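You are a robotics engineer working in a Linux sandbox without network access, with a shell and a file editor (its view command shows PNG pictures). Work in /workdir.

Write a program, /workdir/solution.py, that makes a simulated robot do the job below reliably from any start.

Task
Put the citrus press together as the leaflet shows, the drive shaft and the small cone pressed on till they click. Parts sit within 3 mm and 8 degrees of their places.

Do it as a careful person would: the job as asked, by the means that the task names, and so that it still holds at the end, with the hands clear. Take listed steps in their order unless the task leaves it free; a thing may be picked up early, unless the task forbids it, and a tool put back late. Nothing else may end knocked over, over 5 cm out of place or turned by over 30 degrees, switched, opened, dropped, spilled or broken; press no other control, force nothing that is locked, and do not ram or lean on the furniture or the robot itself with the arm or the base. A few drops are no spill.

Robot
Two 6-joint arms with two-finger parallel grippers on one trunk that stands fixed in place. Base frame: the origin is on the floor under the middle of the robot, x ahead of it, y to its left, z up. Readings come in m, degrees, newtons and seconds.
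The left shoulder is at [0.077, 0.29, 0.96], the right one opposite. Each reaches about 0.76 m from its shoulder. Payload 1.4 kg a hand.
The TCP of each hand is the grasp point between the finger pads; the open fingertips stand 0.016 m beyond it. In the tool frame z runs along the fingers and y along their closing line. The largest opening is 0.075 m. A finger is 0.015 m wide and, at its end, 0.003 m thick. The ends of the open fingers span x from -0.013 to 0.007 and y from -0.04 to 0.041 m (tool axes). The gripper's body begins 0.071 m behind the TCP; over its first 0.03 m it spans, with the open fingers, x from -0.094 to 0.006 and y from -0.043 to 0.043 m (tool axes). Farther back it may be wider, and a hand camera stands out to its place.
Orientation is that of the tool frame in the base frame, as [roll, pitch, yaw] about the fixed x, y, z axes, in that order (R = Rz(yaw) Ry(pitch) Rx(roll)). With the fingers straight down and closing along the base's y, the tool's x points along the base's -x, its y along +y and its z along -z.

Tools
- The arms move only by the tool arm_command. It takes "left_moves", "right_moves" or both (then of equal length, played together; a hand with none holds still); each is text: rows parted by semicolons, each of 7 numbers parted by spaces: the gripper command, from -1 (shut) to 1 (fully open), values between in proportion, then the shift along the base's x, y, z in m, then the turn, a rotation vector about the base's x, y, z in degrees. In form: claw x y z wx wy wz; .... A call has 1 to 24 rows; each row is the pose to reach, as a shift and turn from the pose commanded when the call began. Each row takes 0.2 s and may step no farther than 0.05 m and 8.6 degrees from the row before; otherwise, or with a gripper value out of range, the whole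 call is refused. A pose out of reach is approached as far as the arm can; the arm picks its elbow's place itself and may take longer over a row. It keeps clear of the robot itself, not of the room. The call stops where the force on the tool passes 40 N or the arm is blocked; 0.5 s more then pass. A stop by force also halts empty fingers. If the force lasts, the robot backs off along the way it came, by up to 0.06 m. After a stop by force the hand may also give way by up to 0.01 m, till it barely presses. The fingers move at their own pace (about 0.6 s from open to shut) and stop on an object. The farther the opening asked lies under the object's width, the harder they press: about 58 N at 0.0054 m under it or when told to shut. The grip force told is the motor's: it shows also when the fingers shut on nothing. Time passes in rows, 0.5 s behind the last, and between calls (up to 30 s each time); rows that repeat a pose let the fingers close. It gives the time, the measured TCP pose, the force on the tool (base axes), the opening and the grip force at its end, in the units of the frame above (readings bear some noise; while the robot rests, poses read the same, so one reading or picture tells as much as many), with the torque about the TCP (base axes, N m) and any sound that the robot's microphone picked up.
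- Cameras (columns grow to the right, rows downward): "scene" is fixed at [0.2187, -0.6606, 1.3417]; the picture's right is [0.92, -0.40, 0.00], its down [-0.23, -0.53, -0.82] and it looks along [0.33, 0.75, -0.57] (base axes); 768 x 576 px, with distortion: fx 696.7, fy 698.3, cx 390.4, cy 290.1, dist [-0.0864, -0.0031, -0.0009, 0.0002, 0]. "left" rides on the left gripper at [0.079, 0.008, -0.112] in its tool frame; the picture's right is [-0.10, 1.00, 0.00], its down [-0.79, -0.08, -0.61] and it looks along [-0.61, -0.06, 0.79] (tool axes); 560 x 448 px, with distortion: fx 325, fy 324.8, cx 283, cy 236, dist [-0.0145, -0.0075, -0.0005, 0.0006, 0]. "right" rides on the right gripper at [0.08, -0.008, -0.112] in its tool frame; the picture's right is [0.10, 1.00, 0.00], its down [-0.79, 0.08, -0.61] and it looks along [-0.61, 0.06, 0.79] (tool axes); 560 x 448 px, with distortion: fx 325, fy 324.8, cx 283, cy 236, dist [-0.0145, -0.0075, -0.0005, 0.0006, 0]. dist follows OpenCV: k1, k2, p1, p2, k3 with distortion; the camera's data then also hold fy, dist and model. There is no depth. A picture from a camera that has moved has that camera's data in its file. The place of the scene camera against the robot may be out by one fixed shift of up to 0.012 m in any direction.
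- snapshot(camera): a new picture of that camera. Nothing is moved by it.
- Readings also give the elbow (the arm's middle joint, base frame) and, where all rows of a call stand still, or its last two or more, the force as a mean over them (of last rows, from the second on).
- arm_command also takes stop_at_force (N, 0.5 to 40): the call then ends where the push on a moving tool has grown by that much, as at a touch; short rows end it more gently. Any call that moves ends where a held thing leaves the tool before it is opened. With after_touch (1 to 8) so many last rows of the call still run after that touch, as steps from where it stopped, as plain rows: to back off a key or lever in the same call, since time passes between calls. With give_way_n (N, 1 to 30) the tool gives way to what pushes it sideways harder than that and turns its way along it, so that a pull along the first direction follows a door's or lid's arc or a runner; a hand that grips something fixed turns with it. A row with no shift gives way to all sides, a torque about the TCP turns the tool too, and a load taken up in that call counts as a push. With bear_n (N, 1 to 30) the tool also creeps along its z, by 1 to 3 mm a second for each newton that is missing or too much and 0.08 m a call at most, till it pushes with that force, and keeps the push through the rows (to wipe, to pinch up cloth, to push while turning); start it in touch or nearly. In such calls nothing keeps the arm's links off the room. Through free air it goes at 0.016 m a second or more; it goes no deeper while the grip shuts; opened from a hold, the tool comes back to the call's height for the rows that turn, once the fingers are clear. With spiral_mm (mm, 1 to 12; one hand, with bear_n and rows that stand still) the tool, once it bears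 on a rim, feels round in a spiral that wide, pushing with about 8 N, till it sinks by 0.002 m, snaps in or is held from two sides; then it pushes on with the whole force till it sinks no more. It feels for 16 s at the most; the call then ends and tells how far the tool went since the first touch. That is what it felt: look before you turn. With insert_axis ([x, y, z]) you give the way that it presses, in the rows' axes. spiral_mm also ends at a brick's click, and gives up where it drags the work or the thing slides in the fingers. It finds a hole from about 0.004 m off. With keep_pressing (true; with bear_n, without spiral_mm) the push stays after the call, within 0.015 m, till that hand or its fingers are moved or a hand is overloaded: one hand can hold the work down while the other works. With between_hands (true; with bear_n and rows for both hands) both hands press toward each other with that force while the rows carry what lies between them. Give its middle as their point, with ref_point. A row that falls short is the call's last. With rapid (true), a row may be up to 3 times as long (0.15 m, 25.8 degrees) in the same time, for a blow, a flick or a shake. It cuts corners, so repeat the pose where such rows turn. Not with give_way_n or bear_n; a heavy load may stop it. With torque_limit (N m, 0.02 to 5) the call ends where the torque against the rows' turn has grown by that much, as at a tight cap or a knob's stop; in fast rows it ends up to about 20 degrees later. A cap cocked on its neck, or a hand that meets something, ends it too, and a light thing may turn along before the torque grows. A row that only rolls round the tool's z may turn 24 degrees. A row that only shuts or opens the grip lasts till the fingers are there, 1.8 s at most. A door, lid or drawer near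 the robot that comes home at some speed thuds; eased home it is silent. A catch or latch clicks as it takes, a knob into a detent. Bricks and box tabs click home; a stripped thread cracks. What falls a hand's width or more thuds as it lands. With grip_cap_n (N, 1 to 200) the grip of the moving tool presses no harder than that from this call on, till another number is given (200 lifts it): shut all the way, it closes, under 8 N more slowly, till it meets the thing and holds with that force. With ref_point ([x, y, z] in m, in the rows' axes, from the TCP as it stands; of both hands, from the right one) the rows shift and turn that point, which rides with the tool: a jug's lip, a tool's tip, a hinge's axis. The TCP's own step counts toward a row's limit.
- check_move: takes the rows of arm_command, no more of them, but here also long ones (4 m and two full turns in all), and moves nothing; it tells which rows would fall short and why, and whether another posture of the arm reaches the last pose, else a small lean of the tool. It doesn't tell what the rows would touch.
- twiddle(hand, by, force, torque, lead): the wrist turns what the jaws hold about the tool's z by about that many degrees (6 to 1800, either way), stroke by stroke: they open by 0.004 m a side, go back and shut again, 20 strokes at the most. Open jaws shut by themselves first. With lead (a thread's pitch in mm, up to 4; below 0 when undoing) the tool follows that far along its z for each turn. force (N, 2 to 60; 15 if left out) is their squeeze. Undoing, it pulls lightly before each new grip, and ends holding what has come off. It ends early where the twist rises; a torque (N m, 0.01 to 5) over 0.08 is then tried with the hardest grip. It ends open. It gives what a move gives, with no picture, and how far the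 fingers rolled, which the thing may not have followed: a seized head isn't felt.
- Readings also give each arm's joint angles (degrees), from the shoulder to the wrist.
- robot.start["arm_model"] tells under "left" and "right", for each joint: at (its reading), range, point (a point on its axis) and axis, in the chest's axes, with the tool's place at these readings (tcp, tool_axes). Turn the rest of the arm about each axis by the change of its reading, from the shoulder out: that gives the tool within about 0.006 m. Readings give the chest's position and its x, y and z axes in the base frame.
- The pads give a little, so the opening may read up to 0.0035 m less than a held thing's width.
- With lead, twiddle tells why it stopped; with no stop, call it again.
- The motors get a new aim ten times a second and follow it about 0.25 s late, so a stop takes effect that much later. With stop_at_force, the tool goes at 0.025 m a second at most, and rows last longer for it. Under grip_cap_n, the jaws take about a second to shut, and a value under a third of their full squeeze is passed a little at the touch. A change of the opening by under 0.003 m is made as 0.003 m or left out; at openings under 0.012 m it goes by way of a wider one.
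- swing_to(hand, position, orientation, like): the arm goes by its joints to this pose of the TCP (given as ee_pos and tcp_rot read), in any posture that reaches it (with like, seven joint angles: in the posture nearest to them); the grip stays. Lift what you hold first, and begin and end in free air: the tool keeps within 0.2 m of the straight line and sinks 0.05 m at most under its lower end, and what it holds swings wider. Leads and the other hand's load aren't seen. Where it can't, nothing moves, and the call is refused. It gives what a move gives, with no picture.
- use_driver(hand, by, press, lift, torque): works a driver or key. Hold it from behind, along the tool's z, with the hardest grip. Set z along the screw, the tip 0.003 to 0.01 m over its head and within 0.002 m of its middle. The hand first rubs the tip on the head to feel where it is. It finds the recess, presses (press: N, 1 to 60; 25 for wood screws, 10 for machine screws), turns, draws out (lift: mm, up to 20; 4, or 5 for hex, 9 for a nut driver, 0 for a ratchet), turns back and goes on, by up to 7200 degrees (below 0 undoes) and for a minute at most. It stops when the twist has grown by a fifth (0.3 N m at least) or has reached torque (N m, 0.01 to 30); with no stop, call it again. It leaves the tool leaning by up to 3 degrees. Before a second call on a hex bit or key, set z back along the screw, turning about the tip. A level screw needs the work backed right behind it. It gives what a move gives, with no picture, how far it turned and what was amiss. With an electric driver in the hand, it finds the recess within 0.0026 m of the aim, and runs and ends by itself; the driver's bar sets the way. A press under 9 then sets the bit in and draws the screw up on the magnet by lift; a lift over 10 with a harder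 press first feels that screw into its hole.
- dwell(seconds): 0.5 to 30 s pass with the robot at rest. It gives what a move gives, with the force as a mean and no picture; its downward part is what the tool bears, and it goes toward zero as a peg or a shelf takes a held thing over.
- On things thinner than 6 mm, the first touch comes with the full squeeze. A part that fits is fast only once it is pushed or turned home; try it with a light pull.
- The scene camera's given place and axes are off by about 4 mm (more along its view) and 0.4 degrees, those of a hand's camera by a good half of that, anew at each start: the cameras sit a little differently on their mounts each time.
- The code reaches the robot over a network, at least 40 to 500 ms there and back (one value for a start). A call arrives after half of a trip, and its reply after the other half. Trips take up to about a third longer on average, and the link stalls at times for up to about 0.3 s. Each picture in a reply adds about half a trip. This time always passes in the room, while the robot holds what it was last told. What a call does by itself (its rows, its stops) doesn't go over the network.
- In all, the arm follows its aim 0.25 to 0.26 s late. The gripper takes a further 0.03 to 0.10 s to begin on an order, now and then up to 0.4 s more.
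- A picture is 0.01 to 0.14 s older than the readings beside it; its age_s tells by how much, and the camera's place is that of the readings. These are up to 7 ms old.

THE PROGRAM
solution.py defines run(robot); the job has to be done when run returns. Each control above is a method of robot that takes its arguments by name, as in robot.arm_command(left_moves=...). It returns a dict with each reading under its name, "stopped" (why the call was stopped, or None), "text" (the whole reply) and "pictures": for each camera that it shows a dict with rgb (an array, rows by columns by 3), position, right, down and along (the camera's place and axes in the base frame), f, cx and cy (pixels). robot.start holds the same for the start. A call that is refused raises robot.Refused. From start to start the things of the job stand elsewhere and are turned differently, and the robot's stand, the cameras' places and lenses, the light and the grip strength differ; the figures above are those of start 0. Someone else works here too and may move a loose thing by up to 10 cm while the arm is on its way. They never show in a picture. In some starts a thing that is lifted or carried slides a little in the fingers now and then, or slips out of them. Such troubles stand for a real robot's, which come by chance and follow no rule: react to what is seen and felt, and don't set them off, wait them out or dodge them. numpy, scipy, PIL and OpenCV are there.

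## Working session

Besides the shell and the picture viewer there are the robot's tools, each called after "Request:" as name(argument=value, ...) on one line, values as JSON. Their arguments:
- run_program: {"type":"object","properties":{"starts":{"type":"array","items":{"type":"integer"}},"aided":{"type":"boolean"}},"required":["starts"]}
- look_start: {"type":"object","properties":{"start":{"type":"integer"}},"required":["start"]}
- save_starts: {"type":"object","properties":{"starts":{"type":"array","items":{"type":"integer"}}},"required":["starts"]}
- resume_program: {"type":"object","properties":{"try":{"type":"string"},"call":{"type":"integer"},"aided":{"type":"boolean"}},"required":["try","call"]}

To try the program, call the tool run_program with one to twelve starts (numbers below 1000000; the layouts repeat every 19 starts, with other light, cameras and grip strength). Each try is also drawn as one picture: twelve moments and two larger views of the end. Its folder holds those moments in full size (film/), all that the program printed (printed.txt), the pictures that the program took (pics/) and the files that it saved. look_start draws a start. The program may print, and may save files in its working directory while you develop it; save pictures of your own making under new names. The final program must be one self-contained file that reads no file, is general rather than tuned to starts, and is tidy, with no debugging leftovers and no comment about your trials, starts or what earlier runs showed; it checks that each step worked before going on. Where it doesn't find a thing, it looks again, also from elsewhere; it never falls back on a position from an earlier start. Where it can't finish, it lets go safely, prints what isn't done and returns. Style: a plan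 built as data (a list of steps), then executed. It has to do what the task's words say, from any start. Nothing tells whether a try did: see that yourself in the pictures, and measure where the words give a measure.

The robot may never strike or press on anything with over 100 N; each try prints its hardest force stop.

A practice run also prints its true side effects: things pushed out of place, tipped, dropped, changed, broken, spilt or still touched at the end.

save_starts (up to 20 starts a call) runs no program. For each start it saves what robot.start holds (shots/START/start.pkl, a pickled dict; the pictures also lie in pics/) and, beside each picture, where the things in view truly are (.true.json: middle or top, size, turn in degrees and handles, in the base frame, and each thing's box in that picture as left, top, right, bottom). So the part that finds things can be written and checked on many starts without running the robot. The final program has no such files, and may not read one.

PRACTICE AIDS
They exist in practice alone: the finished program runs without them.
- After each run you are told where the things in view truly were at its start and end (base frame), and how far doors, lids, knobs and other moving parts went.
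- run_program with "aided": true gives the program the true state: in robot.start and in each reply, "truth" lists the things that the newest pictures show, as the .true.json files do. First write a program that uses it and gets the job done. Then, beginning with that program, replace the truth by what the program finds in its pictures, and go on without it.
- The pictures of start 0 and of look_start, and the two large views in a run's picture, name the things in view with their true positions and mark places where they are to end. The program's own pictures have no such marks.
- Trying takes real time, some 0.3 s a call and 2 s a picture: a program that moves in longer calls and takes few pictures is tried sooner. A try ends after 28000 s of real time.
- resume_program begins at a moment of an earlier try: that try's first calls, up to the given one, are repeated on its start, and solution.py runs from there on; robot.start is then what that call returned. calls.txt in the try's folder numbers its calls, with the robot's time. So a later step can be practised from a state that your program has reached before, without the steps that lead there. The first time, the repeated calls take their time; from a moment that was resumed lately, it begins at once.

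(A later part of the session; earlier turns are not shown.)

```bash
cd /workdir; cat tmp/d.sh; W=210 tmp/d.sh 018_start64 60 300 | cut -c1-230
```

```text
#!/bin/bash
# d.sh run from to : detail lines between call numbers, without view lines unless V=1
awk -v a=$2 -v b=$3 '{n=substr($1,2)+0; if($1 ~ /^#/) keep=(n>=a&&n<=b); if(keep) print}' /workdir/runs/$1/detail.txt | { [ -n "$V" ] && cat || grep -v "^#[0-9]*  v[0-9]"; } | cut -c1-${W:-170}
#60    in hand [ 8.7 -0.1 16. ] lean 49.8 w 27.3 f 2.0
#64   refit seal ring 0.73
#64    in hand [11.4  0.1 18.7] lean 51.9 w 27.1 f 1.4
#66   thread 105 True [  0.5 104.2   0.1] z-2
#67    in hand [11.2  0.1 18.4] lean 51.2 w 27.1 f 1.2
#73   thread 94 True [ 0.8 93.9  0.2] z-2
#76   thread 105 True [  0.8 106.6   0.3] z3
#82   thread 94 True [ 0.4 93.5  0.1] z-2
#85   thread 85 True [ 0.2 84.7  0.3] z-3
#87   thread 77.5 True [ 1.3 75.4  0.5] z-2
#88    in hand [10.8  0.2 19.1] lean 50.4 w 28.1 f 7.8
#93   thread 66.5 True [ 1.2 65.8  0.3] z-2
#96   thread 77.5 True [ 1.6 76.6  0.2] z4
#101   thread 66.5 True [ 0.3 67.5  0.2] z-1
#104   thread 57.5 False [ 0.9 64.9  0.6] z-8
#105   WIGGLE [-0.8  1.7 -2.2  0.7  0.3  0.6]
#109   thread 77.5 True [ 1.5 77.5  0.3] z4
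#110   refit seal ring 0.53
#110    in hand [10.6  0.2 19.6] lean 49.1 w 28.1 f 7.3
#111 !! seal ring: it has turned between the fingers
#114    in hand [11.7  0.3 18.3] lean 60.4 w 28.1 f 7.9
#117    in hand [11.6  0.  18.2] lean 60.2 w 28.1 f 8.0
#119   thread 105 True [  0.2 106.5   0.4] z4
#120    in hand [11.7  0.  18.2] lean 60.3 w 28.1 f 7.2
#129   thread 94 True [ 0.7 93.3  0.1] z-2
#133   thread 105 True [  0.8 106.7   0.1] z4
#139   thread 94 True [ 0.8 94.5  0.2] z-2
#142   thread 105 True [  1.  104.1   0.3] z4
#148   thread 94 True [ 0.6 92.5  0.2] z-1
#151   thread 85 True [ 0.4 84.5  0.2] z-1
#153   thread 77.5 True [ 0.9 76.7  0.3] z-1
#154    in hand [11.8 -0.1 17.9] lean 60.1 w 28.1 f 7.1
#160   thread 66.5 True [ 0.6 66.1  0.1] z-2
#163   thread 77.5 True [ 0.6 78.3  0.2] z4
#169   thread 66.5 True [ 0.5 66.1  0.2] z-2
#171   thread 57.5 False [ 0.8 65.7  0.7] z-7
#172   WIGGLE [-0.9  1.4 -1.   0.5  0.2  0.4]
#177   thread 77.5 True [ 1.  78.1  0.2] z5
#178   refit seal ring 0.66
#178    in hand [12.7  0.1 15.7] lean 72.5 w 28.1 f 7.6
#179 !! seal ring: it has turned between the fingers
#182    in hand [12.6  0.1 15.7] lean 72.1 w 28.1 f 7.6
#185    in hand [12.6 -0.3 15.7] lean 72.0 w 28.1 f 8.1
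#187   thread 105 True [  0.9 104.5   0. ] z2
#188    in hand [12.7 -0.4 15.7] lean 72.3 w 28.1 f 7.5
#195   thread 94 True [ 0.5 94.7  0.4] z-2
#198   thread 85 True [ 1.  85.5  0.3] z-1
#200   thread 77.5 True [ 0.1 77.7  0.1] z-1
#201    in hand [13.1 -0.  14.8] lean 72.4 w 28.1 f 7.2
#207   thread 66.5 True [ 0.5 65.6  0.2] z-1
#210   thread 57.5 True [ 0.5 57.5  0.3] z-1
#214   thread 3 False [ 4.1 36.5  1.8] z-20
#218   thread 50.3 True [ 1.4 51.4  0.3] z5
#219   refit seal ring 0.75
#219    in hand [11.1 -0.5 13.6] lean 80.1 w 28.1 f 8.2
#228   thread 39.3 True [ 0.7 38.8  0.3] z-1
#231   thread 50.3 True [ 0.7 52.2  0.2] z3
#237   thread 39.3 True [ 0.3 38.8  0.2] z-2
#240   thread 30.3 True [ 0.  30.6  0.3] z-3
#243   thread 3 False [ 1.4 22.3  1.4] z-24
#244   press 4 F [1.02, -0.39, 4.44] moved [-0.8  0.1 -0.1  0.3  0.1 -0.1]
#245   press 8 F [0.54, -0.31, 10.82] moved [-1.   0.  -2.   0.9  0.6 -0.2]
#246   press 12 F [0.09, -0.04, 18.64] moved [-2.3  2.6 -5.5  1.7  1.  -0.3]
#248    in hand [12.1 -0.4 11.5] lean 81.0 w 28.1 f 8.6
#248 !! seal ring: it does not go home
#251    in hand [12.2 -0.3 11.2] lean 82.6 w 28.1 f 8.4
#263   thread -170.1 False [  0.8 -94.5   1.7] z-23
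#266 !! seal ring: it needs another grip
#274   search l seal ring ('base', array([438.9, -24.4, 790.1]))
#274 DONE rins in base: [ 0.9  0.4 49.9] tilt 1.1 head 0.0 t 404 real 721
#274 PICK jug left cost 2.7 yaw 49 lean 22 stop None
#284    in hand [14.  -0.1 41.1] lean 22.2 w 36.3 f 57.6
#289    in hand [14.  -0.1 40.9] lean 22.2 w 36.3 f 57.4
#300   thread 24.5 True [ 0.9 22.9  0.5] z2
```

```bash
cd /workdir; W=210 tmp/d.sh 018_start71 140 300 | cut -c1-230; echo ......; W=210 tmp/d.sh 018_start71 425 500 | cut -c1-230
```

```text
#145   thread 56.9 True [ 3.4 55.3  1. ] z-7
#149   thread 67.9 True [ 0.4 69.1  0.1] z3
#157   thread 56.9 False [ 1.6 65.   0.5] z-16
#165   thread 67.9 True [ 0.5 67.7  0.3] z2
#172   thread 56.9 False [ 3.2 64.6  1.3] z-15
#172   thread 47.9 False [ 3.2 64.6  1.3] z-15
#173   WIGGLE [-4.  -4.9 -3.4 -1.5  0.9  0. ]
#176   thread 67.9 True [ 1.2 67.3  0.3] z2
#177    in hand [ 5.7  0.2 14.7] lean 47.9 w 28.3 f 7.5
#186   thread 56.9 True [ 2.  56.9  0.6] z-10
#191   thread 67.9 True [ 0.5 68.5  0.4] z4
#199   thread 56.9 False [ 2.6 64.3  0.8] z-15
#204   thread 67.9 True [ 0.2 69.2  0.1] z0
#211   thread 56.9 False [ 1.3 65.   0.5] z-16
#211   thread 47.9 False [ 1.3 65.   0.5] z-16
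#212   WIGGLE [-6.  -3.1 -3.  -0.9  0.9  0.3]
#213 !! seal ring: it does not find its way in
#216    in hand [ 6.2  0.5 14.3] lean 49.6 w 28.3 f 6.9
#221    in hand [ 6.5  0.3 14.2] lean 50.3 w 28.3 f 7.3
#225   thread 3 True [0.9 3.1 0.4] z-6
#226   press 4 F [0.4, -0.06, 3.98] moved [-2.5 -0.4 -2.  -0.1  0.2  0.1]
#227   home [2.3 4.  0.6]
#229 !! seal ring: it needs another grip
#232 PICK seal ring right cost 4.7 yaw 105 lean 50 stop None
#244    in hand [ 7.8 -0.1 16.3] lean 50.6 w 27.6 f 1.7
#247    in hand [ 7.6  0.1 16.3] lean 49.9 w 27.6 f 1.3
#248   thread 105 True [  1.6 105.    0.5] z4
#249    in hand [ 7.7  0.2 16.3] lean 50.1 w 27.6 f 1.5
#257   thread 94 True [ 0.8 93.7  0.2] z-2
#260   thread 105 True [  0.3 105.1   0.2] z3
#266   thread 94 True [ 0.5 92.6  0. ] z-2
#269   thread 85 True [ 0.3 85.1  0.1] z-3
#271   thread 77.5 True [ 0.5 78.2  0.1] z-3
#272    in hand [ 7.9  0.2 16.1] lean 50.5 w 29.0 f 15.7
#278   thread 66.5 True [ 1.1 66.8  0.2] z-3
#281   thread 77.5 True [ 0.9 77.3  0.2] z4
#287   thread 66.5 True [ 0.6 66.3  0.1] z-2
#291   thread 77.5 True [ 0.2 77.9  0.2] z5
#298   thread 66.5 True [ 0.2 66.2  0.1] z-3
......
#426    in hand [ 8.6 -0.2 34. ] lean 22.1 w 22.7 f 53.8
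#430   thread 39 True [ 0.6 38.1  0.4] z-2
#431    in hand [ 8.5 -0.2 34. ] lean 22.0 w 22.7 f 53.7
#435   thread 28 True [ 0.4 27.3  0.1] z-1
#437   thread 19 True [ 0.6 19.8  0.2] z-2
#440   thread 3 True [0.4 2.2 0.1] z-2
#441   press 4 F [-0.37, -0.11, 2.56] moved [-0.5  0.6 -3.2  0.1  0.1  0. ]
#442   home [ 0.2 -0.4  0.2]
#445 DONE wipw in base: [  0.2   0.2 100.5] tilt 0.2 head 89.8 t 604 real 1057
#445 PICK small cone left cost 1.6 yaw -59 lean 22 stop None
#448   refit small cone 0.02
#448   search l small cone (None, array([249.9, 113.4, 740.1]))
#448 !! small cone: it is not where it was
#451 PICK small cone right cost 2.2 yaw 74 lean 29 stop None
#456   refit small cone 0.92
#465 !! small cone: the fingers missed it
#468 PICK small cone right cost 4.0 yaw 89 lean 29 stop None
#479    in hand [ 7.2  0.2 21.6] lean 28.6 w 40.6 f 54.0
#481    in hand [ 7.3  0.2 21.7] lean 29.6 w 40.6 f 54.3
#484   socket cons in right: [ 7.3  0.2 21.7] tilt 150.5 head -118.4
#486    in hand [ 7.3  0.2 21.7] lean 29.3 w 40.6 f 54.1
#486   thread 27 True [ 2.  26.1  0.6] z-2
#487    in hand [ 7.3  0.2 21.6] lean 29.4 w 40.6 f 54.1
#490   thread 16 True [ 0.8 15.6  0.4] z-0
#493   thread 27 True [ 0.4 27.2  0.1] z5
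#497   thread 16 True [ 1.  16.8  0.2] z3
#500   thread 27 True [ 0.8 29.9  0.2] z2
```

```bash
cd /workdir; W=230 tmp/d.sh 018_start75 100 175 | cut -c1-260; cat dev/src/50_plan.py | head -120
```

```text
#104   thread 3 True [0.6 3.3 0.2] z-3
#105   press 4 F [0.53, -1.29, 2.45] moved [-0.9 -0.1 -3.6  0.1  0.3 -0.1]
#106   home [0.8 0.7 0.4]
#109 DONE rins in base: [-0.1 -0.  50.1] tilt 1.0 head 149.8 t 196 real 340
#109 PICK jug left cost 3.6 yaw 50 lean 36 stop None
#120 l {} F [-0.2, 0.7, -2.0] w 0.0 45.0 ['stopped in row 5 (left hand): the held thing left the tool; the commanded pose is now the measured one']
#120 !! jug: stopped in row 5 (left hand): the held thing left the tool; the commanded pose is now the measured one
#123   refit jug 0.26
#123 !! jug: it slipped out of the fingers
#127   search l jug (None, array([452.5,  99.7, 740. ]))
#127 PICK jug right cost 3.1 yaw 88 lean 29 stop None
#143    in hand [17.3  0.  38.6] lean 29.2 w 35.5 f 58.5
#148    in hand [17.7 -0.  39.2] lean 29.4 w 35.5 f 58.6
#158   thread 24.5 True [ 0.8 21.7  0.3] z3
#159   refit jug 0.79
#159    in hand [19.9 -0.2 44.8] lean 29.3 w 35.5 f 58.9
#161   thread 13.5 True [ 1.  14.5  0.3] z-0
#165   thread 24.5 True [ 1.  25.9  0.3] z6
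#171   thread 13.5 True [ 1.2 12.3  0.3] z2
#174   thread 24.5 True [ 0.3 25.   0.2] z6
# ---------------------------------------------------------------- the plan

TURN = 15
YAWS = np.arange(0, 360, TURN)
LEANS = (-35, -28, -14, 0, 8, 15, 22, 29, 36, 43, 50, 57)


@dataclass(frozen=True)
class Step:
    """One part of the leaflet. Lengths are in mm."""
    part: str
    seat: float                 # height of its foot over the base's foot
    width: float                # where the fingers take it
    tip: float                  # how high over its foot the fingertips are then
    gates: tuple                # heights over the seat at which it has to find its way into a close fit
    period: int = TURN          # turn after which it fits again
    sides: tuple = tuple(YAWS)  # headings from which the fingers can take it
    shut: float = 0             # the opening that holds it, where a full squeeze would squash it
    clicks: bool = False
    socket: bool = False        # its heading shows only from below


PLAN = [
    Step('drive shaft', seat=50, width=18, tip=30, gates=(14,), period=90, clicks=True),
    Step('seal ring', seat=50, width=30, tip=3, gates=(91, 63.5), shut=27.3),
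    Step('jug', seat=50, width=37.2, tip=28, gates=(10.5,), period=360),
    Step('strainer', seat=94.6, width=26.4, tip=8, gates=(46, 21.7)),
    Step('wiper', seat=101.3, width=24, tip=19, gates=(25,), period=90, sides=(45, 135, 225, 315)),
    Step('small cone', seat=128.3, width=42, tip=7, gates=(13,), period=90, clicks=True, socket=True),
    Step('large cone', seat=131.1, width=58, tip=4.5, gates=(20,)),
    Step('dust cover', seat=111.7, width=22, tip=82.5, gates=(9,)),
]


# ---------------------------------------------------------------- free space

FAR = 40 * MM
SKINS = {shape: shape.skin(spacing * MM) for shapes, spacing in (
    (FINGERS.values(), 5), ([PALM], 12), (ARM_LINKS.values(), 30), ([CAMERA, *SHAPES.values()], 8)) for shape in shapes}
MARGINS = {PALM: 4 * MM, CAMERA: 4 * MM, **dict.fromkeys(ARM_LINKS.values(), 10 * MM)}


class Space:
    """The free space for one arm, and ways through it.

    The bounds (near, far, right, left) enclose the parts on the table. The leaflet stands behind
    them, and whatever lies beside them is taken to be in the way.
    """

    def __init__(self, belief, bounds, hand):
        self.belief, self.bounds, self.hand = belief, bounds, hand
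        held = [name for name in belief.things() if belief.parent[name] == hand]
        self.load = [(SHAPES[name], belief.local[name]) for name in held]
        self.obstacles = [(shape, inverse(T), 25 * MM * (owner in SIDE))
                          for owner, shape, T in belief.bodies() if owner != hand and owner not in held]

    def gaps(self, points):
        """Distance of each point from the nearest obstacle, up to FAR."""
        x, y, z = points.T
        _, far, right, left = self.bounds
        floor = TABLE + np.clip(1.2 * (np.maximum(right - y, y - left) - 20 * MM), 0, 0.12)
        leaflet = np.maximum(far + 12 * MM + 0.25 * (z - TABLE) - x, z - 1.06)
        best = np.minimum.reduce([z - floor, leaflet, np.full(len(z), FAR)])
        for shape, into, margin in self.obstacles:
            local = carry(into, points)
            near = ((local - shape.middle) ** 2).sum(1) < (shape.size + FAR + margin) ** 2
            if near.any():
                best[near] = np.minimum(best[near], shape.distance(local[near]) - margin)
        return best

    def slack(self, joints, opening):
        """How far the arm and its load stay from everything at these readings, beyond their margins."""
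        tcp = self.belief.tcp_at(self.hand, joints)
        bodies = [body for body in arm_bodies(self.hand, joints, tcp, opening) if body[0] is not ARM_LINKS[1]]
        bodies += [(shape, tcp @ local) for shape, local in self.load]
        points = np.vstack([carry(T, SKINS[shape]) for shape, T in bodies])
        margins = np.concatenate([np.full(len(SKINS[shape]), MARGINS.get(shape, 0)) for shape, _ in bodies])
        gripper = points[:sum(len(SKINS[shape]) for shape, _ in bodies[:3])]
        from_shoulder = np.linalg.norm(gripper[:, :2] - shoulder(self.hand)[:2], axis=1).min() - 0.11
        as_read = carry(link_poses(self.hand, joints)[-1] @ inverse(tcp), gripper)   # the robot guards its stand by this
        return min((self.gaps(points) - margins).min(), from_shoulder, STAND.distance(as_read).min() - 1.5 * MM)

    def nearest_joints(self, tcp):
        return self.belief.reading_for(self.hand, tcp).clip(JOINT_LOW + 6, JOINT_HIGH - 6)

    def route(self, goal, opening):
        """Joint readings that lead to the goal's readings over everything in the way, and the way's least slack."""
        start = self.belief.joints[self.hand]
        ends = [self.belief.tcp_at(self.hand, joints) for joints in (start, goal)]
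        wanted = min(20 * MM, self.slack(start, opening) - MM, self.slack(goal, opening) - MM)
        top = max(T[2, 3] for T in ends)
        middle = (start + goal) / 2
        ready = np.array([middle[0], 5, 90, 70, 90, middle[5]])
        ways = [[start, goal]]
        for vias in ([], [ready]):
            for rise in (0, 0.025, 0.05, 0.09, 0.14, 0.2):
                up, over = (self.nearest_joints(raised(T, top + rise - T[2, 3])) for T in ends)
                ways.append([start, up, *vias, over, goal])
        best = None
        for way in ways:
            least = np.inf
            for joints in (q for a, b in zip(way, way[1:]) for q in between(self.hand, a, b, 15 * MM)):
                least = min(least, self.slack(joints, opening))
                if best and least <= best[1]:
                    break
            else:
                best = way, least
                if least >= wanted:
                    break
        return best


# ---------------------------------------------------------------- ways to take a part

LIFT = 45 * MM
REGRIP = 1.5        # what it costs to set a part down and take it anew
AWKWARD = 4.5       # over this cost, ways round are looked for


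def grasp_pose(step, yaw, lean):
```

```bash
cd /workdir; W=210 tmp/d.sh 018_start71 50 145 | cut -c1-230; echo; W=210 tmp/d.sh 018_start71 298 325
```

```text
#51   thread 17 True [ 0.7 15.6  0.1] z-0
#53   thread 8 True [0.3 8.7 0.1] z-0
#55   thread 3 True [0.3 2.6 0.2] z-2
#56   press 4 F [3.18, 3.07, 3.33] moved [-0.7 -0.4 -3.4 -0.2  0.4  0.1]
#57   press 10 F [-1.91, -1.75, 7.32] moved [-1.1 -1.1 -5.  -0.3  0.2  0.2]
#58   press 16 F [-1.13, -0.81, 13.59] moved [-1.7 -1.8 -6.5 -0.6  0.5  0. ]
#59 r {} F [-1.1, 0.8, 18.9] w 0.0171 53.8 ['heard: snap']
#59   press 21 F [-0.49, -0.33, 18.52] moved [-2.5 -2.9 -8.5 -0.8  1.   0.1]
#60   home [ 0.8 -2.2  0.4]
#63 DONE shad in base: [-0.8 -0.  47.7] tilt 0.7 head 178.8 t 104 real 215
#63 PICK seal ring right cost 3.5 yaw 75 lean 43 stop None
#80    in hand [ 7.2  0.1 17.3] lean 43.1 w 27.3 f 1.9
#83    in hand [ 7.1  0.1 17.2] lean 42.9 w 27.3 f 1.7
#87   thread 105 True [  1.2 102.9   0.3] z-3
#88    in hand [ 7.1  0.  17.2] lean 42.7 w 27.3 f 1.4
#93   thread 94 True [ 1.  91.9  0.3] z-0
#96   thread 105 True [  0.8 106.6   0.2] z4
#102   thread 94 True [ 0.9 94.6  0.2] z-2
#106   thread 105 True [  0.6 106.4   0.2] z4
#112   thread 94 True [ 0.4 94.9  0.3] z-3
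#115   thread 85 True [ 0.3 85.9  0.3] z-3
#117   thread 77.5 True [ 0.9 77.3  0.2] z-4
#118    in hand [ 6.9  0.1 17.5] lean 42.4 w 29.0 f 10.5
#123   thread 66.5 True [ 0.6 66.9  0.3] z-2
#126   thread 57.5 False [ 1.5 64.   0.5] z-8
#127   WIGGLE [-0.8 -1.  -1.6 -0.2  0.2 -0.1]
#129   thread 3 False [ 3.6 52.6  1.3] z-17
#133   thread 67.9 True [ 1.2 68.8  0.3] z3
#134   refit seal ring 0.69
#134    in hand [ 5.6  0.  14.8] lean 48.5 w 28.3 f 7.3
#145   thread 56.9 True [ 3.4 55.3  1. ] z-7

#298   thread 66.5 True [ 0.2 66.2  0.1] z-3
#301   thread 57.5 True [ 0.5 56.7  0.3] z-2
#307   thread 3 True [0.  2.9 0.1] z-2
#308   press 4 F [-0.12, -0.46, 2.48] moved [-1.6 -0.4 -4.  -0.2  0.6  0.2]
#309   home [1.2 0.4 0.5]
#315 DONE rins in base: [ 0.1 -0.4 50.5] tilt 0.6 head 45.2 t 425 real 769
#315 PICK jug left cost 2.4 yaw 35 lean 22 stop None
```

```bash
cd /workdir; sed -i 's/70\\\.5/77\\.5/; s/70\.5/77.5/' tmp/r4.py; cat tmp/r4.py; for s in 58 60 61 62 66 68 70 72 74 75; do echo "== $s"; awk '/PICK seal ring/{p=1} /DONE rins/{print; p=0} p' runs/018_start$s/detail.txt | grep -v "  v[0-9]" | grep -E "PICK|DONE|thread (66.5|57.5|3) |WIGGLE|press|!!|in hand" | cut -c1-130 | tail -14; done
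```

```text
import sys; sys.path.insert(0,'/workdir/dev')
from dv import *
import re
np.set_printoptions(precision=1, suppress=True, linewidth=250)
for run in sys.argv[1:]:
    L=load(run); D=open(f'/workdir/runs/{run}/detail.txt').read(); V=views(run)
    i0=int(re.search(r'#(\d+) +thread 77.5',D)[1]); cmd={h:read_pose(L[0][2],h) for h in SIDE}; out=[]
    b=[y for i,c,d,x,y in V if i0<i<=i0+4][-1].copy(); H=b.parent['seal ring']; j0=[i for i,c,d,x,y in V if i0<i<=i0+4][-1]
    G=upright(b.where('base')@pose(50*MM*Z)); yaw=heading(b.where(H)@turn(Y,180)); Rm=turn(Z,-yaw)[:3,:3]
    for i,(n,kw,o) in enumerate(L):
        if n!='arm_command': continue
        h='left' if 'left_moves' in kw else 'right'
        rows=kw[h+'_moves'].split(';'); r=np.array(rows[-1].split(),float)[1:]*(1,1,1,DEG,DEG,DEG)
        cmd[h]=read_pose(o,h) if o['stopped'] else moved(cmd[h],r)
        if i>j0 and h==H and len(out)<13:
            b.follow(h,read_pose(o,h),o[h+'_grip_width']); p=Rm@(b.where('seal ring')[:3,3]-G[:3,3])*1000
            st=Rm@gap(read_pose(o,h),cmd[h])[:3]*1000
            if p[2]<69.5 or out: out.append('%s(%.1f %.1f %.1f|%.0f|%.0f)'%('W' if len(rows)==24 else '',*p,st[2],o[h+'_gripper_force']))
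            if p[2]<35 or len(rows)==24: break
    print(run[-2:],' '.join(out))
== 58
#63 PICK seal ring right cost 3.2 yaw 74 lean 36 stop None
#74    in hand [ 7.4  0.6 17.2] lean 37.0 w 25.4 f 2.1
#77    in hand [ 7.4  0.4 17.1] lean 37.1 w 25.4 f 1.9
#79    in hand [ 7.3  0.3 17. ] lean 36.8 w 25.4 f 2.3
#103    in hand [ 7.4  0.2 17. ] lean 36.4 w 27.6 f 54.4
#108   thread 66.5 True [ 0.7 66.6  0.2] z-2
#118   thread 66.5 True [ 0.1 67.4  0.2] z-3
#121   thread 57.5 True [ 0.7 58.4  0.2] z-3
#127   thread 3 True [0.5 3.2 0.4] z-2
#128   press 4 F [0.44, 0.42, 1.54] moved [-1.5  0.2 -5.   0.1  0.   0.2]
#132 DONE rins in base: [-0.   0.3 49.8] tilt 0.8 head 75.5 t 206 real 378
== 60
#64 PICK seal ring right cost 3.0 yaw 44 lean 36 stop None
#81    in hand [ 6.1  0.4 17.6] lean 36.4 w 27.2 f 0.9
#85    in hand [ 6.2  0.2 17.5] lean 36.6 w 27.2 f 1.2
#88    in hand [ 6.2  0.1 17.5] lean 36.7 w 27.2 f 1.0
#100    in hand [ 6.2  0.1 17.4] lean 36.4 w 28.4 f 7.1
#106   thread 66.5 True [ 0.7 66.7  0.1] z-3
#116   thread 66.5 True [ 0.7 65.8  0.3] z-1
#124   thread 66.5 True [ 0.1 67.1  0.2] z-1
#128   thread 57.5 True [ 0.4 56.8  0.1] z-2
#134   thread 3 True [0.1 3.7 0.1] z-4
#135   press 4 F [-0.17, -0.25, 1.43] moved [-0.8  0.3 -3.8 -0.  -0.   0.2]
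#139 DONE rins in base: [ 0.3  0.3 49.8] tilt 0.4 head 75.1 t 232 real 416
== 61
#42 PICK seal ring right cost 2.8 yaw 60 lean 36 stop None
#53    in hand [ 6.6  0.  17.6] lean 36.4 w 27.4 f 1.9
#56    in hand [ 6.6  0.  17.6] lean 36.1 w 27.4 f 1.3
#59    in hand [ 6.6  0.  17.5] lean 36.1 w 27.4 f 1.5
#82    in hand [ 6.8  0.1 17.7] lean 36.9 w 28.8 f 15.5
#88   thread 66.5 True [ 0.7 65.4  0.3] z-3
#96   thread 66.5 True [ 0.8 65.5  0.3] z0
#105   thread 66.5 True [ 0.6 66.1  0.1] z-3
#107   thread 57.5 False [ 0.9 64.3  0.3] z-7
#108   WIGGLE [-0.4 -0.6  3.6 -0.  -0.3 -0.2]
#115   thread 3 True [0.7 1.7 0.2] z-3
#116   press 4 F [-1.07, -0.41, 2.97] moved [-1.2 -0.1 -2.7 -0.   0.4  0.1]
#120 DONE rins in base: [ 0.4  0.1 50.3] tilt 1.0 head 60.0 t 199 real 353
== 62
#52 PICK seal ring left cost 3.5 yaw -74 lean 43 stop None
#68    in hand [ 6.4 -0.1 17.8] lean 42.5 w 27.3 f 2.1
#71    in hand [ 6.4 -0.  17.9] lean 42.4 w 27.3 f 1.8
#76    in hand [ 6.4 -0.  17.9] lean 42.3 w 27.3 f 2.1
#90    in hand [ 6.8  0.  17.3] lean 42.7 w 29.3 f 13.0
#95   thread 66.5 True [ 0.7 65.4  0.3] z-2
#104   thread 66.5 True [ 1.3 65.4  0.3] z-3
#115   thread 66.5 True [ 0.8 67.3  0.2] z-4
#118   thread 57.5 False [ 0.8 64.   0.2] z-10
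#119   WIGGLE [-0.   0.4  2.1  0.1  0.   0. ]
#125   thread 3 True [0.6 2.3 0.2] z-2
#126   press 4 F [2.76, -2.09, 3.22] moved [-1.2  0.3 -4.2 -0.1  0.2  0.1]
#130 DONE rins in base: [-0.2 -0.1 50.1] tilt 0.8 head 120.3 t 223 real 388
== 66
#76    in hand [ 6.3  0.1 17.4] lean 35.8 w 27.4 f 1.6
#79    in hand [ 6.3  0.1 17.4] lean 36.0 w 27.4 f 1.6
#83    in hand [ 6.3  0.1 17.4] lean 35.9 w 27.4 f 1.9
#109    in hand [ 6.9  0.1 16.6] lean 36.2 w 28.9 f 15.7
#113   thread 66.5 True [ 2.5 66.8  0.2] z-1
#123   thread 66.5 True [ 0.3 67.4  0.3] z-1
#126   thread 57.5 False [ 2.  65.6  0.5] z-9
#127   WIGGLE [-2.5 -2.6 -8.7 -0.7  0.8 -0.2]
#132    in hand [ 7.3  0.1 15.9] lean 39.3 w 28.7 f 15.0
#140   thread 66.5 True [ 0.2 65.2  0.2] z-2
#143   thread 57.5 True [ 0.2 56.9  0.2] z-1
#149   thread 3 True [0.4 2.7 0.2] z-2
#150   press 4 F [-0.12, -0.26, 2.37] moved [-1.4 -0.8 -4.8 -0.1  0.4  0.3]
#154 DONE rins in base: [ 0.1 -0.1 50.2] tilt 0.4 head 60.4 t 235 real 435
== 68
#46 PICK seal ring right cost 3.3 yaw 60 lean 43 stop None
#60    in hand [ 6.4  0.1 16.9] lean 42.7 w 27.2 f 1.3
#64    in hand [ 6.4  0.1 16.9] lean 42.7 w 27.2 f 1.4
#66    in hand [ 6.4  0.1 16.9] lean 42.7 w 27.2 f 0.6
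#78    in hand [ 6.5  0.1 16.8] lean 42.6 w 28.5 f 8.4
#81   thread 66.5 True [ 2.  67.1  1.4] z3
#90   thread 66.5 True [ 0.4 67.2  0.1] z-3
#94   thread 57.5 True [ 0.5 57.8  0.1] z-5
#100   thread 3 True [0.2 3.2 0. ] z-4
#101   press 4 F [-0.32, 0.01, 2.81] moved [-1.4 -0.1 -3.7 -0.1  0.5  0.1]
#105 DONE rins in base: [ 0.3  0.2 50.2] tilt 0.7 head 75.2 t 177 real 329
== 70
#44 PICK seal ring right cost 2.9 yaw 45 lean 36 stop None
#55    in hand [ 6.6  0.4 17.8] lean 36.7 w 25.7 f 2.3
#58    in hand [ 6.6  0.2 17.7] lean 36.6 w 25.7 f 2.2
#62    in hand [ 6.6  0.1 17.6] lean 36.7 w 25.7 f 1.8
#75    in hand [ 6.7 -0.  17.8] lean 36.8 w 27.6 f 56.9
#80   thread 66.5 True [ 0.1 66.3  0.3] z-1
#84   thread 57.5 True [ 0.4 57.1  0.2] z-2
#90   thread 3 True [0.4 2.7 0.3] z-2
#91   press 4 F [-0.51, -0.53, 1.09] moved [-1.4  0.2 -4.5 -0.1  0.5  0.1]
#95 DONE rins in base: [-0.2  0.2 49.9] tilt 1.0 head 89.9 t 183 real 351
== 72
#64 PICK seal ring left cost 3.1 yaw -59 lean 36 stop None
#81    in hand [ 7.6 -0.1 16.2] lean 36.4 w 27.2 f 0.7
#85    in hand [ 7.6 -0.1 16.2] lean 36.3 w 27.2 f 1.2
#89    in hand [ 7.5 -0.1 16.1] lean 36.1 w 27.2 f 1.2
#110    in hand [ 7.7  0.  16.3] lean 36.6 w 28.2 f 7.3
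#115   thread 66.5 True [ 0.8 66.8  0.2] z3
#125   thread 66.5 True [ 0.9 65.9  0.1] z-3
#134   thread 66.5 True [ 0.4 66.4  0.1] z1
#138   thread 57.5 True [ 0.3 58.1  0.1] z-3
#145   thread 3 True [0.4 1.5 0.1] z-4
#146   press 4 F [-2.17, 1.86, 3.32] moved [-0.6 -0.1 -1.5  0.2  0.3 -0.3]
#150 DONE rins in base: [-0.1  0.2 50.2] tilt 1.4 head 89.6 t 226 real 404
== 74
#60 PICK seal ring right cost 3.9 yaw 89 lean 36 stop None
#76    in hand [ 8.3  0.  15.5] lean 36.6 w 26.9 f 1.7
#80    in hand [ 8.4 -0.  15.4] lean 36.8 w 26.9 f 1.6
#82    in hand [ 8.4  0.  15.4] lean 36.6 w 26.9 f 0.6
#95    in hand [ 8.   0.  16.2] lean 36.6 w 28.9 f 11.0
#101   thread 66.5 True [ 0.6 65.8  0.3] z-2
#110   thread 66.5 True [ 0.5 66.5  0.1] z-3
#113   thread 57.5 True [ 0.5 58.4  0.3] z-4
#120   thread 3 True [1.  3.1 0.1] z-5
#121   press 4 F [1.25, 1.01, 2.75] moved [-0.5 -0.5 -2.   0.1  0.2  0.1]
#125 DONE rins in base: [ 0.2 -0.3 49.8] tilt 1.8 head -74.9 t 199 real 394
== 75
#45 PICK seal ring left cost 3.6 yaw -89 lean 36 stop None
#57    in hand [ 6.4 -0.  17. ] lean 35.6 w 27.2 f 2.0
#60    in hand [ 6.4  0.  17. ] lean 35.6 w 27.2 f 1.3
#64    in hand [ 6.3 -0.  17. ] lean 35.3 w 27.2 f 2.1
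#79    in hand [ 6.  -0.1 17.8] lean 35.9 w 28.8 f 16.8
#84   thread 66.5 True [ 0.6 65.7  0.4] z-1
#95   thread 66.5 True [ 0.3 65.   0.3] z-2
#98   thread 57.5 True [ 0.1 56.8  0.1] z-3
#104   thread 3 True [0.6 3.3 0.2] z-3
#105   press 4 F [0.53, -1.29, 2.45] moved [-0.9 -0.1 -3.6  0.1  0.3 -0.1]
#109 DONE rins in base: [-0.1 -0.  50.1] tilt 1.0 head 149.8 t 196 real 340
```

```bash
cd /workdir; for f in runs/01[4-8]_*/printed.txt; do n=$(grep -E "slipped|left the tool|missed|not where|does not look|nowhere|stuck|no free|cannot|no grip|does not sit|socket" $f | cut -c1-110 | tr '\n' ';'); [ -n "$n" ] && echo "$(basename $(dirname $f)): $n" | cut -c1-420; done; ls runs/018_start75 runs/018_start75/film
```

```text
015_start22: #260   socket cons in right: [ 5.2  0.2 21.4] tilt 158.0 head -62.7;#321 r {} F [-0.1, 0.2, -2.7] w 0.0 39.7 ['stopped in row 5 (right hand): the held thing left the tool; the co;dust cover: stopped in row 5 (right hand): the held thing left the tool; the commanded pose is now the measure;dust cover: it slipped out of the fingers;dust cover: it does not look as it should;#353 r {} F [0.2, -0.5, -1.7] w 0
015_start24: #67 l {} F [0.3, 0.1, 0.3] w 0.0276 55.5 ['stopped in row 2 (left hand): the held thing left the tool; the com;seal ring: stopped in row 2 (left hand): the held thing left the tool; the commanded pose is now the measured ;small cone: the fingers missed it;#286   socket cons in right: [ 4.3  0.1 22.6] tilt 157.6 head -104.1;
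015_start26: #78 l {} F [1.3, -0.1, 0.7] w 0.0281 0.0 ['stopped in row 2 (left hand): the held thing left the tool; the com;seal ring: stopped in row 2 (left hand): the held thing left the tool; the commanded pose is now the measured ;seal ring: it slipped out of the fingers;seal ring: the seal ring is nowhere to be seen;seal ring: the seal ring is nowhere to be seen;seal ring: the seal ring is nowhere to be seen;sea
015_start31: #89 r {} F [0.0, -0.2, -0.6] w 0.0281 50.5 ['stopped in row 4 (right hand): the held thing left the tool; the ;seal ring: stopped in row 4 (right hand): the held thing left the tool; the commanded pose is now the measured;#415   socket cons in left: [ 8.1 -0.2 20.3] tilt 143.8 head -0.5;
015_start37: #234   socket cons in right: [ 6.1  0.3 21. ] tilt 158.4 head -101.4;
016_start23: #141 strainer: it does not look as it should;
016_start33: #51 seal ring: it is not where it was;
016_start35: #86 seal ring: it slipped out of the fingers;#126 seal ring: the seal ring is nowhere to be seen;#354 small cone: the arm cannot get there;
016_start36: #71 seal ring: it slipped out of the fingers;#134 jug: it is not where it was;
016_start46: #48 seal ring: the arm cannot get there;#51 seal ring: the arm cannot get there;#55 seal ring: the arm cannot get there;#59 seal ring: the arm cannot get there;#63 seal ring: the arm cannot get there;#67 seal ring: the arm cannot get there;#70 seal ring: the arm cannot get there;
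017_start35: #159 jug: it is not where it was;
017_start38: #49 seal ring: it is not where it was;
017_start40: #110 jug: it does not look as it should;
017_start46: #57 seal ring: it is not where it was;
017_start50: #331 dust cover: it is not where it was;
017_start65: #47 seal ring: there is no free way for the right arm;#47 seal ring: there is no free way for the right arm;#74 seal ring: it is not where it was;
018_start68: #108 jug: it is not where it was;#114 jug: it is not where it was;
018_start71: #448 small cone: it is not where it was;#465 small cone: the fingers missed it;
018_start74: #29 drive shaft: the base is not where it was;
018_start75: #120 jug: stopped in row 5 (left hand): the held thing left the tool; the commanded pose is now the measured o;#123 jug: it slipped out of the fingers;
runs/018_start75:
calls.txt
cp_conl_390.pkl
cp_cons_340.pkl
cp_covd_424.pkl
cp_jugj_191.pkl
cp_rins_108.pkl
cp_shad_44.pkl
cp_strs_236.pkl
cp_survey_5.pkl
cp_wipw_291.pkl
detail.txt
film
film.png
log.pkl
pics
printed.txt
solution.py

runs/018_start75/film:
00_0s.png
01_48s.png
02_77s.png
03_103s.png
04_132s.png
05_165s.png
06_221s.png
07_287s.png
08_355s.png
09_438s.png
10_572s.png
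11_703s.png
```

```bash
cd /workdir; sed -n 120,275p dev/src/50_plan.py
```

```text
def grasp_pose(step, yaw, lean):
    """The TCP in the part's frame, with the fingertips on its axis."""
    return hand_pose(step.tip * MM * Z, yaw, lean) @ pose(-np.array([1 + np.clip(lean / 7, -4, 4), 0, 15.5]) * MM)


def top_of(belief, name):
    """The height of a thing with all that sits on it."""
    return max(belief.where(thing)[2, 3] + SHAPES[thing].height
               for thing in [name] + [thing for thing in belief.things() if belief.parent[thing] == name])


def open_width(step):
    return min((step.width + 15) * MM, FULL_OPENING)


def approach_height(belief, step):
    """How far over its grip the fingertips are clear of a part, and of the press if it is on that."""
    crest = top_of(belief, belief.parent[step.part] or step.part)
    return crest - belief.where(step.part)[2, 3] - step.tip * MM


class Site:
    """A place for a part, and how awkward it is for a hand to stand at it there and to rise from it."""

    def __init__(self, belief, bounds, step, place, rise):
        self.step, self.place, self.rise, self.spaces = step, place, rise, {}
        for hand in SIDE:
            alone = belief.copy()
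            alone.forget(OTHER[hand])
            alone.put(step.part, None, place, LYING_LOOSE)
            alone.joints.pop(OTHER[hand])
            self.spaces[hand] = Space(alone, bounds, hand)

    def cost(self, hand, grasp, least_slack=0.5 * MM):
        space, tcp = self.spaces[hand], self.place @ grasp
        postures = [space.belief.reading_for(hand, raised(tcp, height)) for height in (0, self.rise / 2, self.rise)]
        room = min(map(joint_room, postures))
        if room < 2:
            return np.inf
        tightness = 0
        for joints in postures:
            slack = space.slack(joints, open_width(self.step))
            if slack < least_slack:
                return np.inf
            tightness += 2 * MM / (slack - least_slack + 1.5 * MM)
        roll, spin = abs(postures[0][4] - 90), abs(postures[0][5])
        return max(0, 14 - room) ** 2 / 50 + roll / 60 + spin / 150 + tightness + self.hidden(hand, tcp)

    def hidden(self, hand, tcp):
        """The share of the part that other things hide from the hand's camera."""
        shape, space = SHAPES[self.step.part], self.spaces[hand]
        points = carry(self.place, arc(0.7 * shape.radius, 0.7 * shape.height, 0, 315, 8))
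        eye = (tcp @ space.belief.local[hand + ' lens'])[:3, 3]
        return np.any([other.hides(carry(into, points), carry(into, eye))
                       for other, into, _ in space.obstacles if other is not shape], axis=0).mean()

    @cached_property
    def costs(self):
        """The cost for each hand, lean and yaw."""
        return np.array([[[self.cost(hand, grasp_pose(self.step, yaw, lean)) + abs(lean - 22) / 50
                           for yaw in YAWS] for lean in LEANS] for hand in SIDE])

    def roomy(self):
        """For each turn of the part on the table here, whether it stays clear of the other things."""
        shape, space = SHAPES[self.step.part], self.spaces['left']
        others = copy.copy(space)
        others.obstacles = [obstacle for obstacle in space.obstacles if obstacle[0] is not shape]
        points = SKINS[shape][SKINS[shape][:, 2] > 8 * MM]
        return np.array([others.gaps(carry(self.place @ turn(Z, spin), points)).min() > 6 * MM for spin in YAWS])


def free_spots(belief, bounds, part, shunned=None):
    """Up to two places among the things on the table with room for the part, well away from a shunned thing."""
    near, far, right, left = bounds
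    x, y = GRID[..., 0], GRID[..., 1]
    room = np.minimum.reduce([x - near + 15 * MM, x - 0.2, far - x + 10 * MM, y - right + 15 * MM, left - y + 15 * MM])
    for name in belief.things():
        if name != part and belief.parent[name] is None:
            reach = 0.13 if name == shunned else SHAPES[name].radius if name == 'jug' else SHAPES[name].reach
            room = np.minimum(room, np.linalg.norm(GRID - belief.where(name)[:3, 3], axis=2) - reach)
    room -= min(SHAPES[part].reach, 52 * MM)
    score = (room > 10 * MM) * (room.clip(0, 50 * MM) + 0.25 * (1 - np.hypot(x - 0.4, y / 2)))
    return [pose(GRID[spot]) for spot in peaks(score, 2, 15, 0.5)]


@dataclass
class Move:
    """How to take a part, and where to set it down if it isn't to go straight to its seat."""
    cost: float
    step: Step = None
    hand: str = None
    grasp: np.ndarray = None
    stop: np.ndarray = None


def cheapest(moves):
    return min(moves, key=lambda move: move.cost, default=Move(np.inf))


def legs(step, here, there):
    """The cost of a carry between two sites, by the part's turn here, its turn there, hand, lean and side."""
    yaws = (YAWS[:, None] + step.sides) % 360 // TURN
    return np.moveaxis(here[:, :, yaws], 2, 0)[:, None] + np.moveaxis(there[:, :, yaws], 2, 0)


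def first_leg(step, here, there, rest, place=None):
    """The best carry between two sites, where rest is the cost still to come for each turn of the part there."""
    total = legs(step, here, there)[0] + rest[:, None, None, None]
    spin, hand, lean, side = np.unravel_index(total.argmin(), total.shape)
    return Move(total.min(), step, list(SIDE)[hand], grasp_pose(step, step.sides[side], LEANS[lean]),
                None if place is None else place @ turn(Z, YAWS[spin]))


def start_costs(belief, bounds, step, failed):
    """The costs of taking a part from where it stands, raised for grips like those that failed."""
    start = belief.where(step.part)
    costs = Site(belief, bounds, step, start, approach_height(belief, step) + 28 * MM).costs
    for part, hand, yaw in failed:
        costs[list(SIDE).index(hand), :, np.abs(wrap(YAWS + heading(start) - yaw)) < 20] += 1.5 * (part == step.part)
    return costs


def next_move(belief, bounds, step, seat, heading_known, failed):
    """The first leg of the easiest way to get a part to its seat (a Site)."""
    here, there = start_costs(belief, bounds, step, failed), seat.costs
    if not heading_known:
        best_quarter = there.reshape(len(SIDE), len(LEANS), -1, step.period // TURN).min(2)
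        there = np.minimum(best_quarter, 9).mean(2, keepdims=True).repeat(len(YAWS), 2)
    at_seat = np.where(YAWS % step.period, np.inf, 0)

    def onward(costs, ahead, rest):
        return (legs(step, costs, ahead).min((2, 3, 4)) + rest).min(1) + REGRIP

    moves = [first_leg(step, here, there, at_seat)]
    if moves[0].cost > AWKWARD and here.min() < np.inf and step.part != 'drive shaft':
        on_the_spot = [upright(belief.where(step.part))] * (belief.parent[step.part] is None)
        for place in on_the_spot + free_spots(belief, bounds, step.part):
            site = Site(belief, bounds, step, place, LIFT)
            blocked = np.where(site.roomy(), 0, np.inf)
            rest = onward(site.costs, there, at_seat) + blocked
            rest = np.minimum(rest, onward(site.costs, site.costs, rest) + blocked)
            moves.append(first_leg(step, here, site.costs, rest, place))
    return cheapest(moves)


def clearing_moves(belief, bounds, step, seat, heading_known, failed):
    """The moves that take a neighbour out of a part's way, each with the cost of the whole way."""
    for other in PLAN[PLAN.index(step) + 1:]:
        if belief.knows(other.part) and np.linalg.norm(belief.where(other.part, step.part)[:2, 3]) < 0.17:
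            without = belief.copy()
            without.forget(other.part)
            rest = next_move(without, bounds, step, seat, heading_known, failed).cost + REGRIP
            for place in free_spots(belief, bounds, other.part, step.part) if rest < np.inf else ():
                site = Site(belief, bounds, other, place, LIFT)
                yield first_leg(other, start_costs(belief, bounds, other, failed), site.costs,
                                np.where(site.roomy(), rest, np.inf), place)
```

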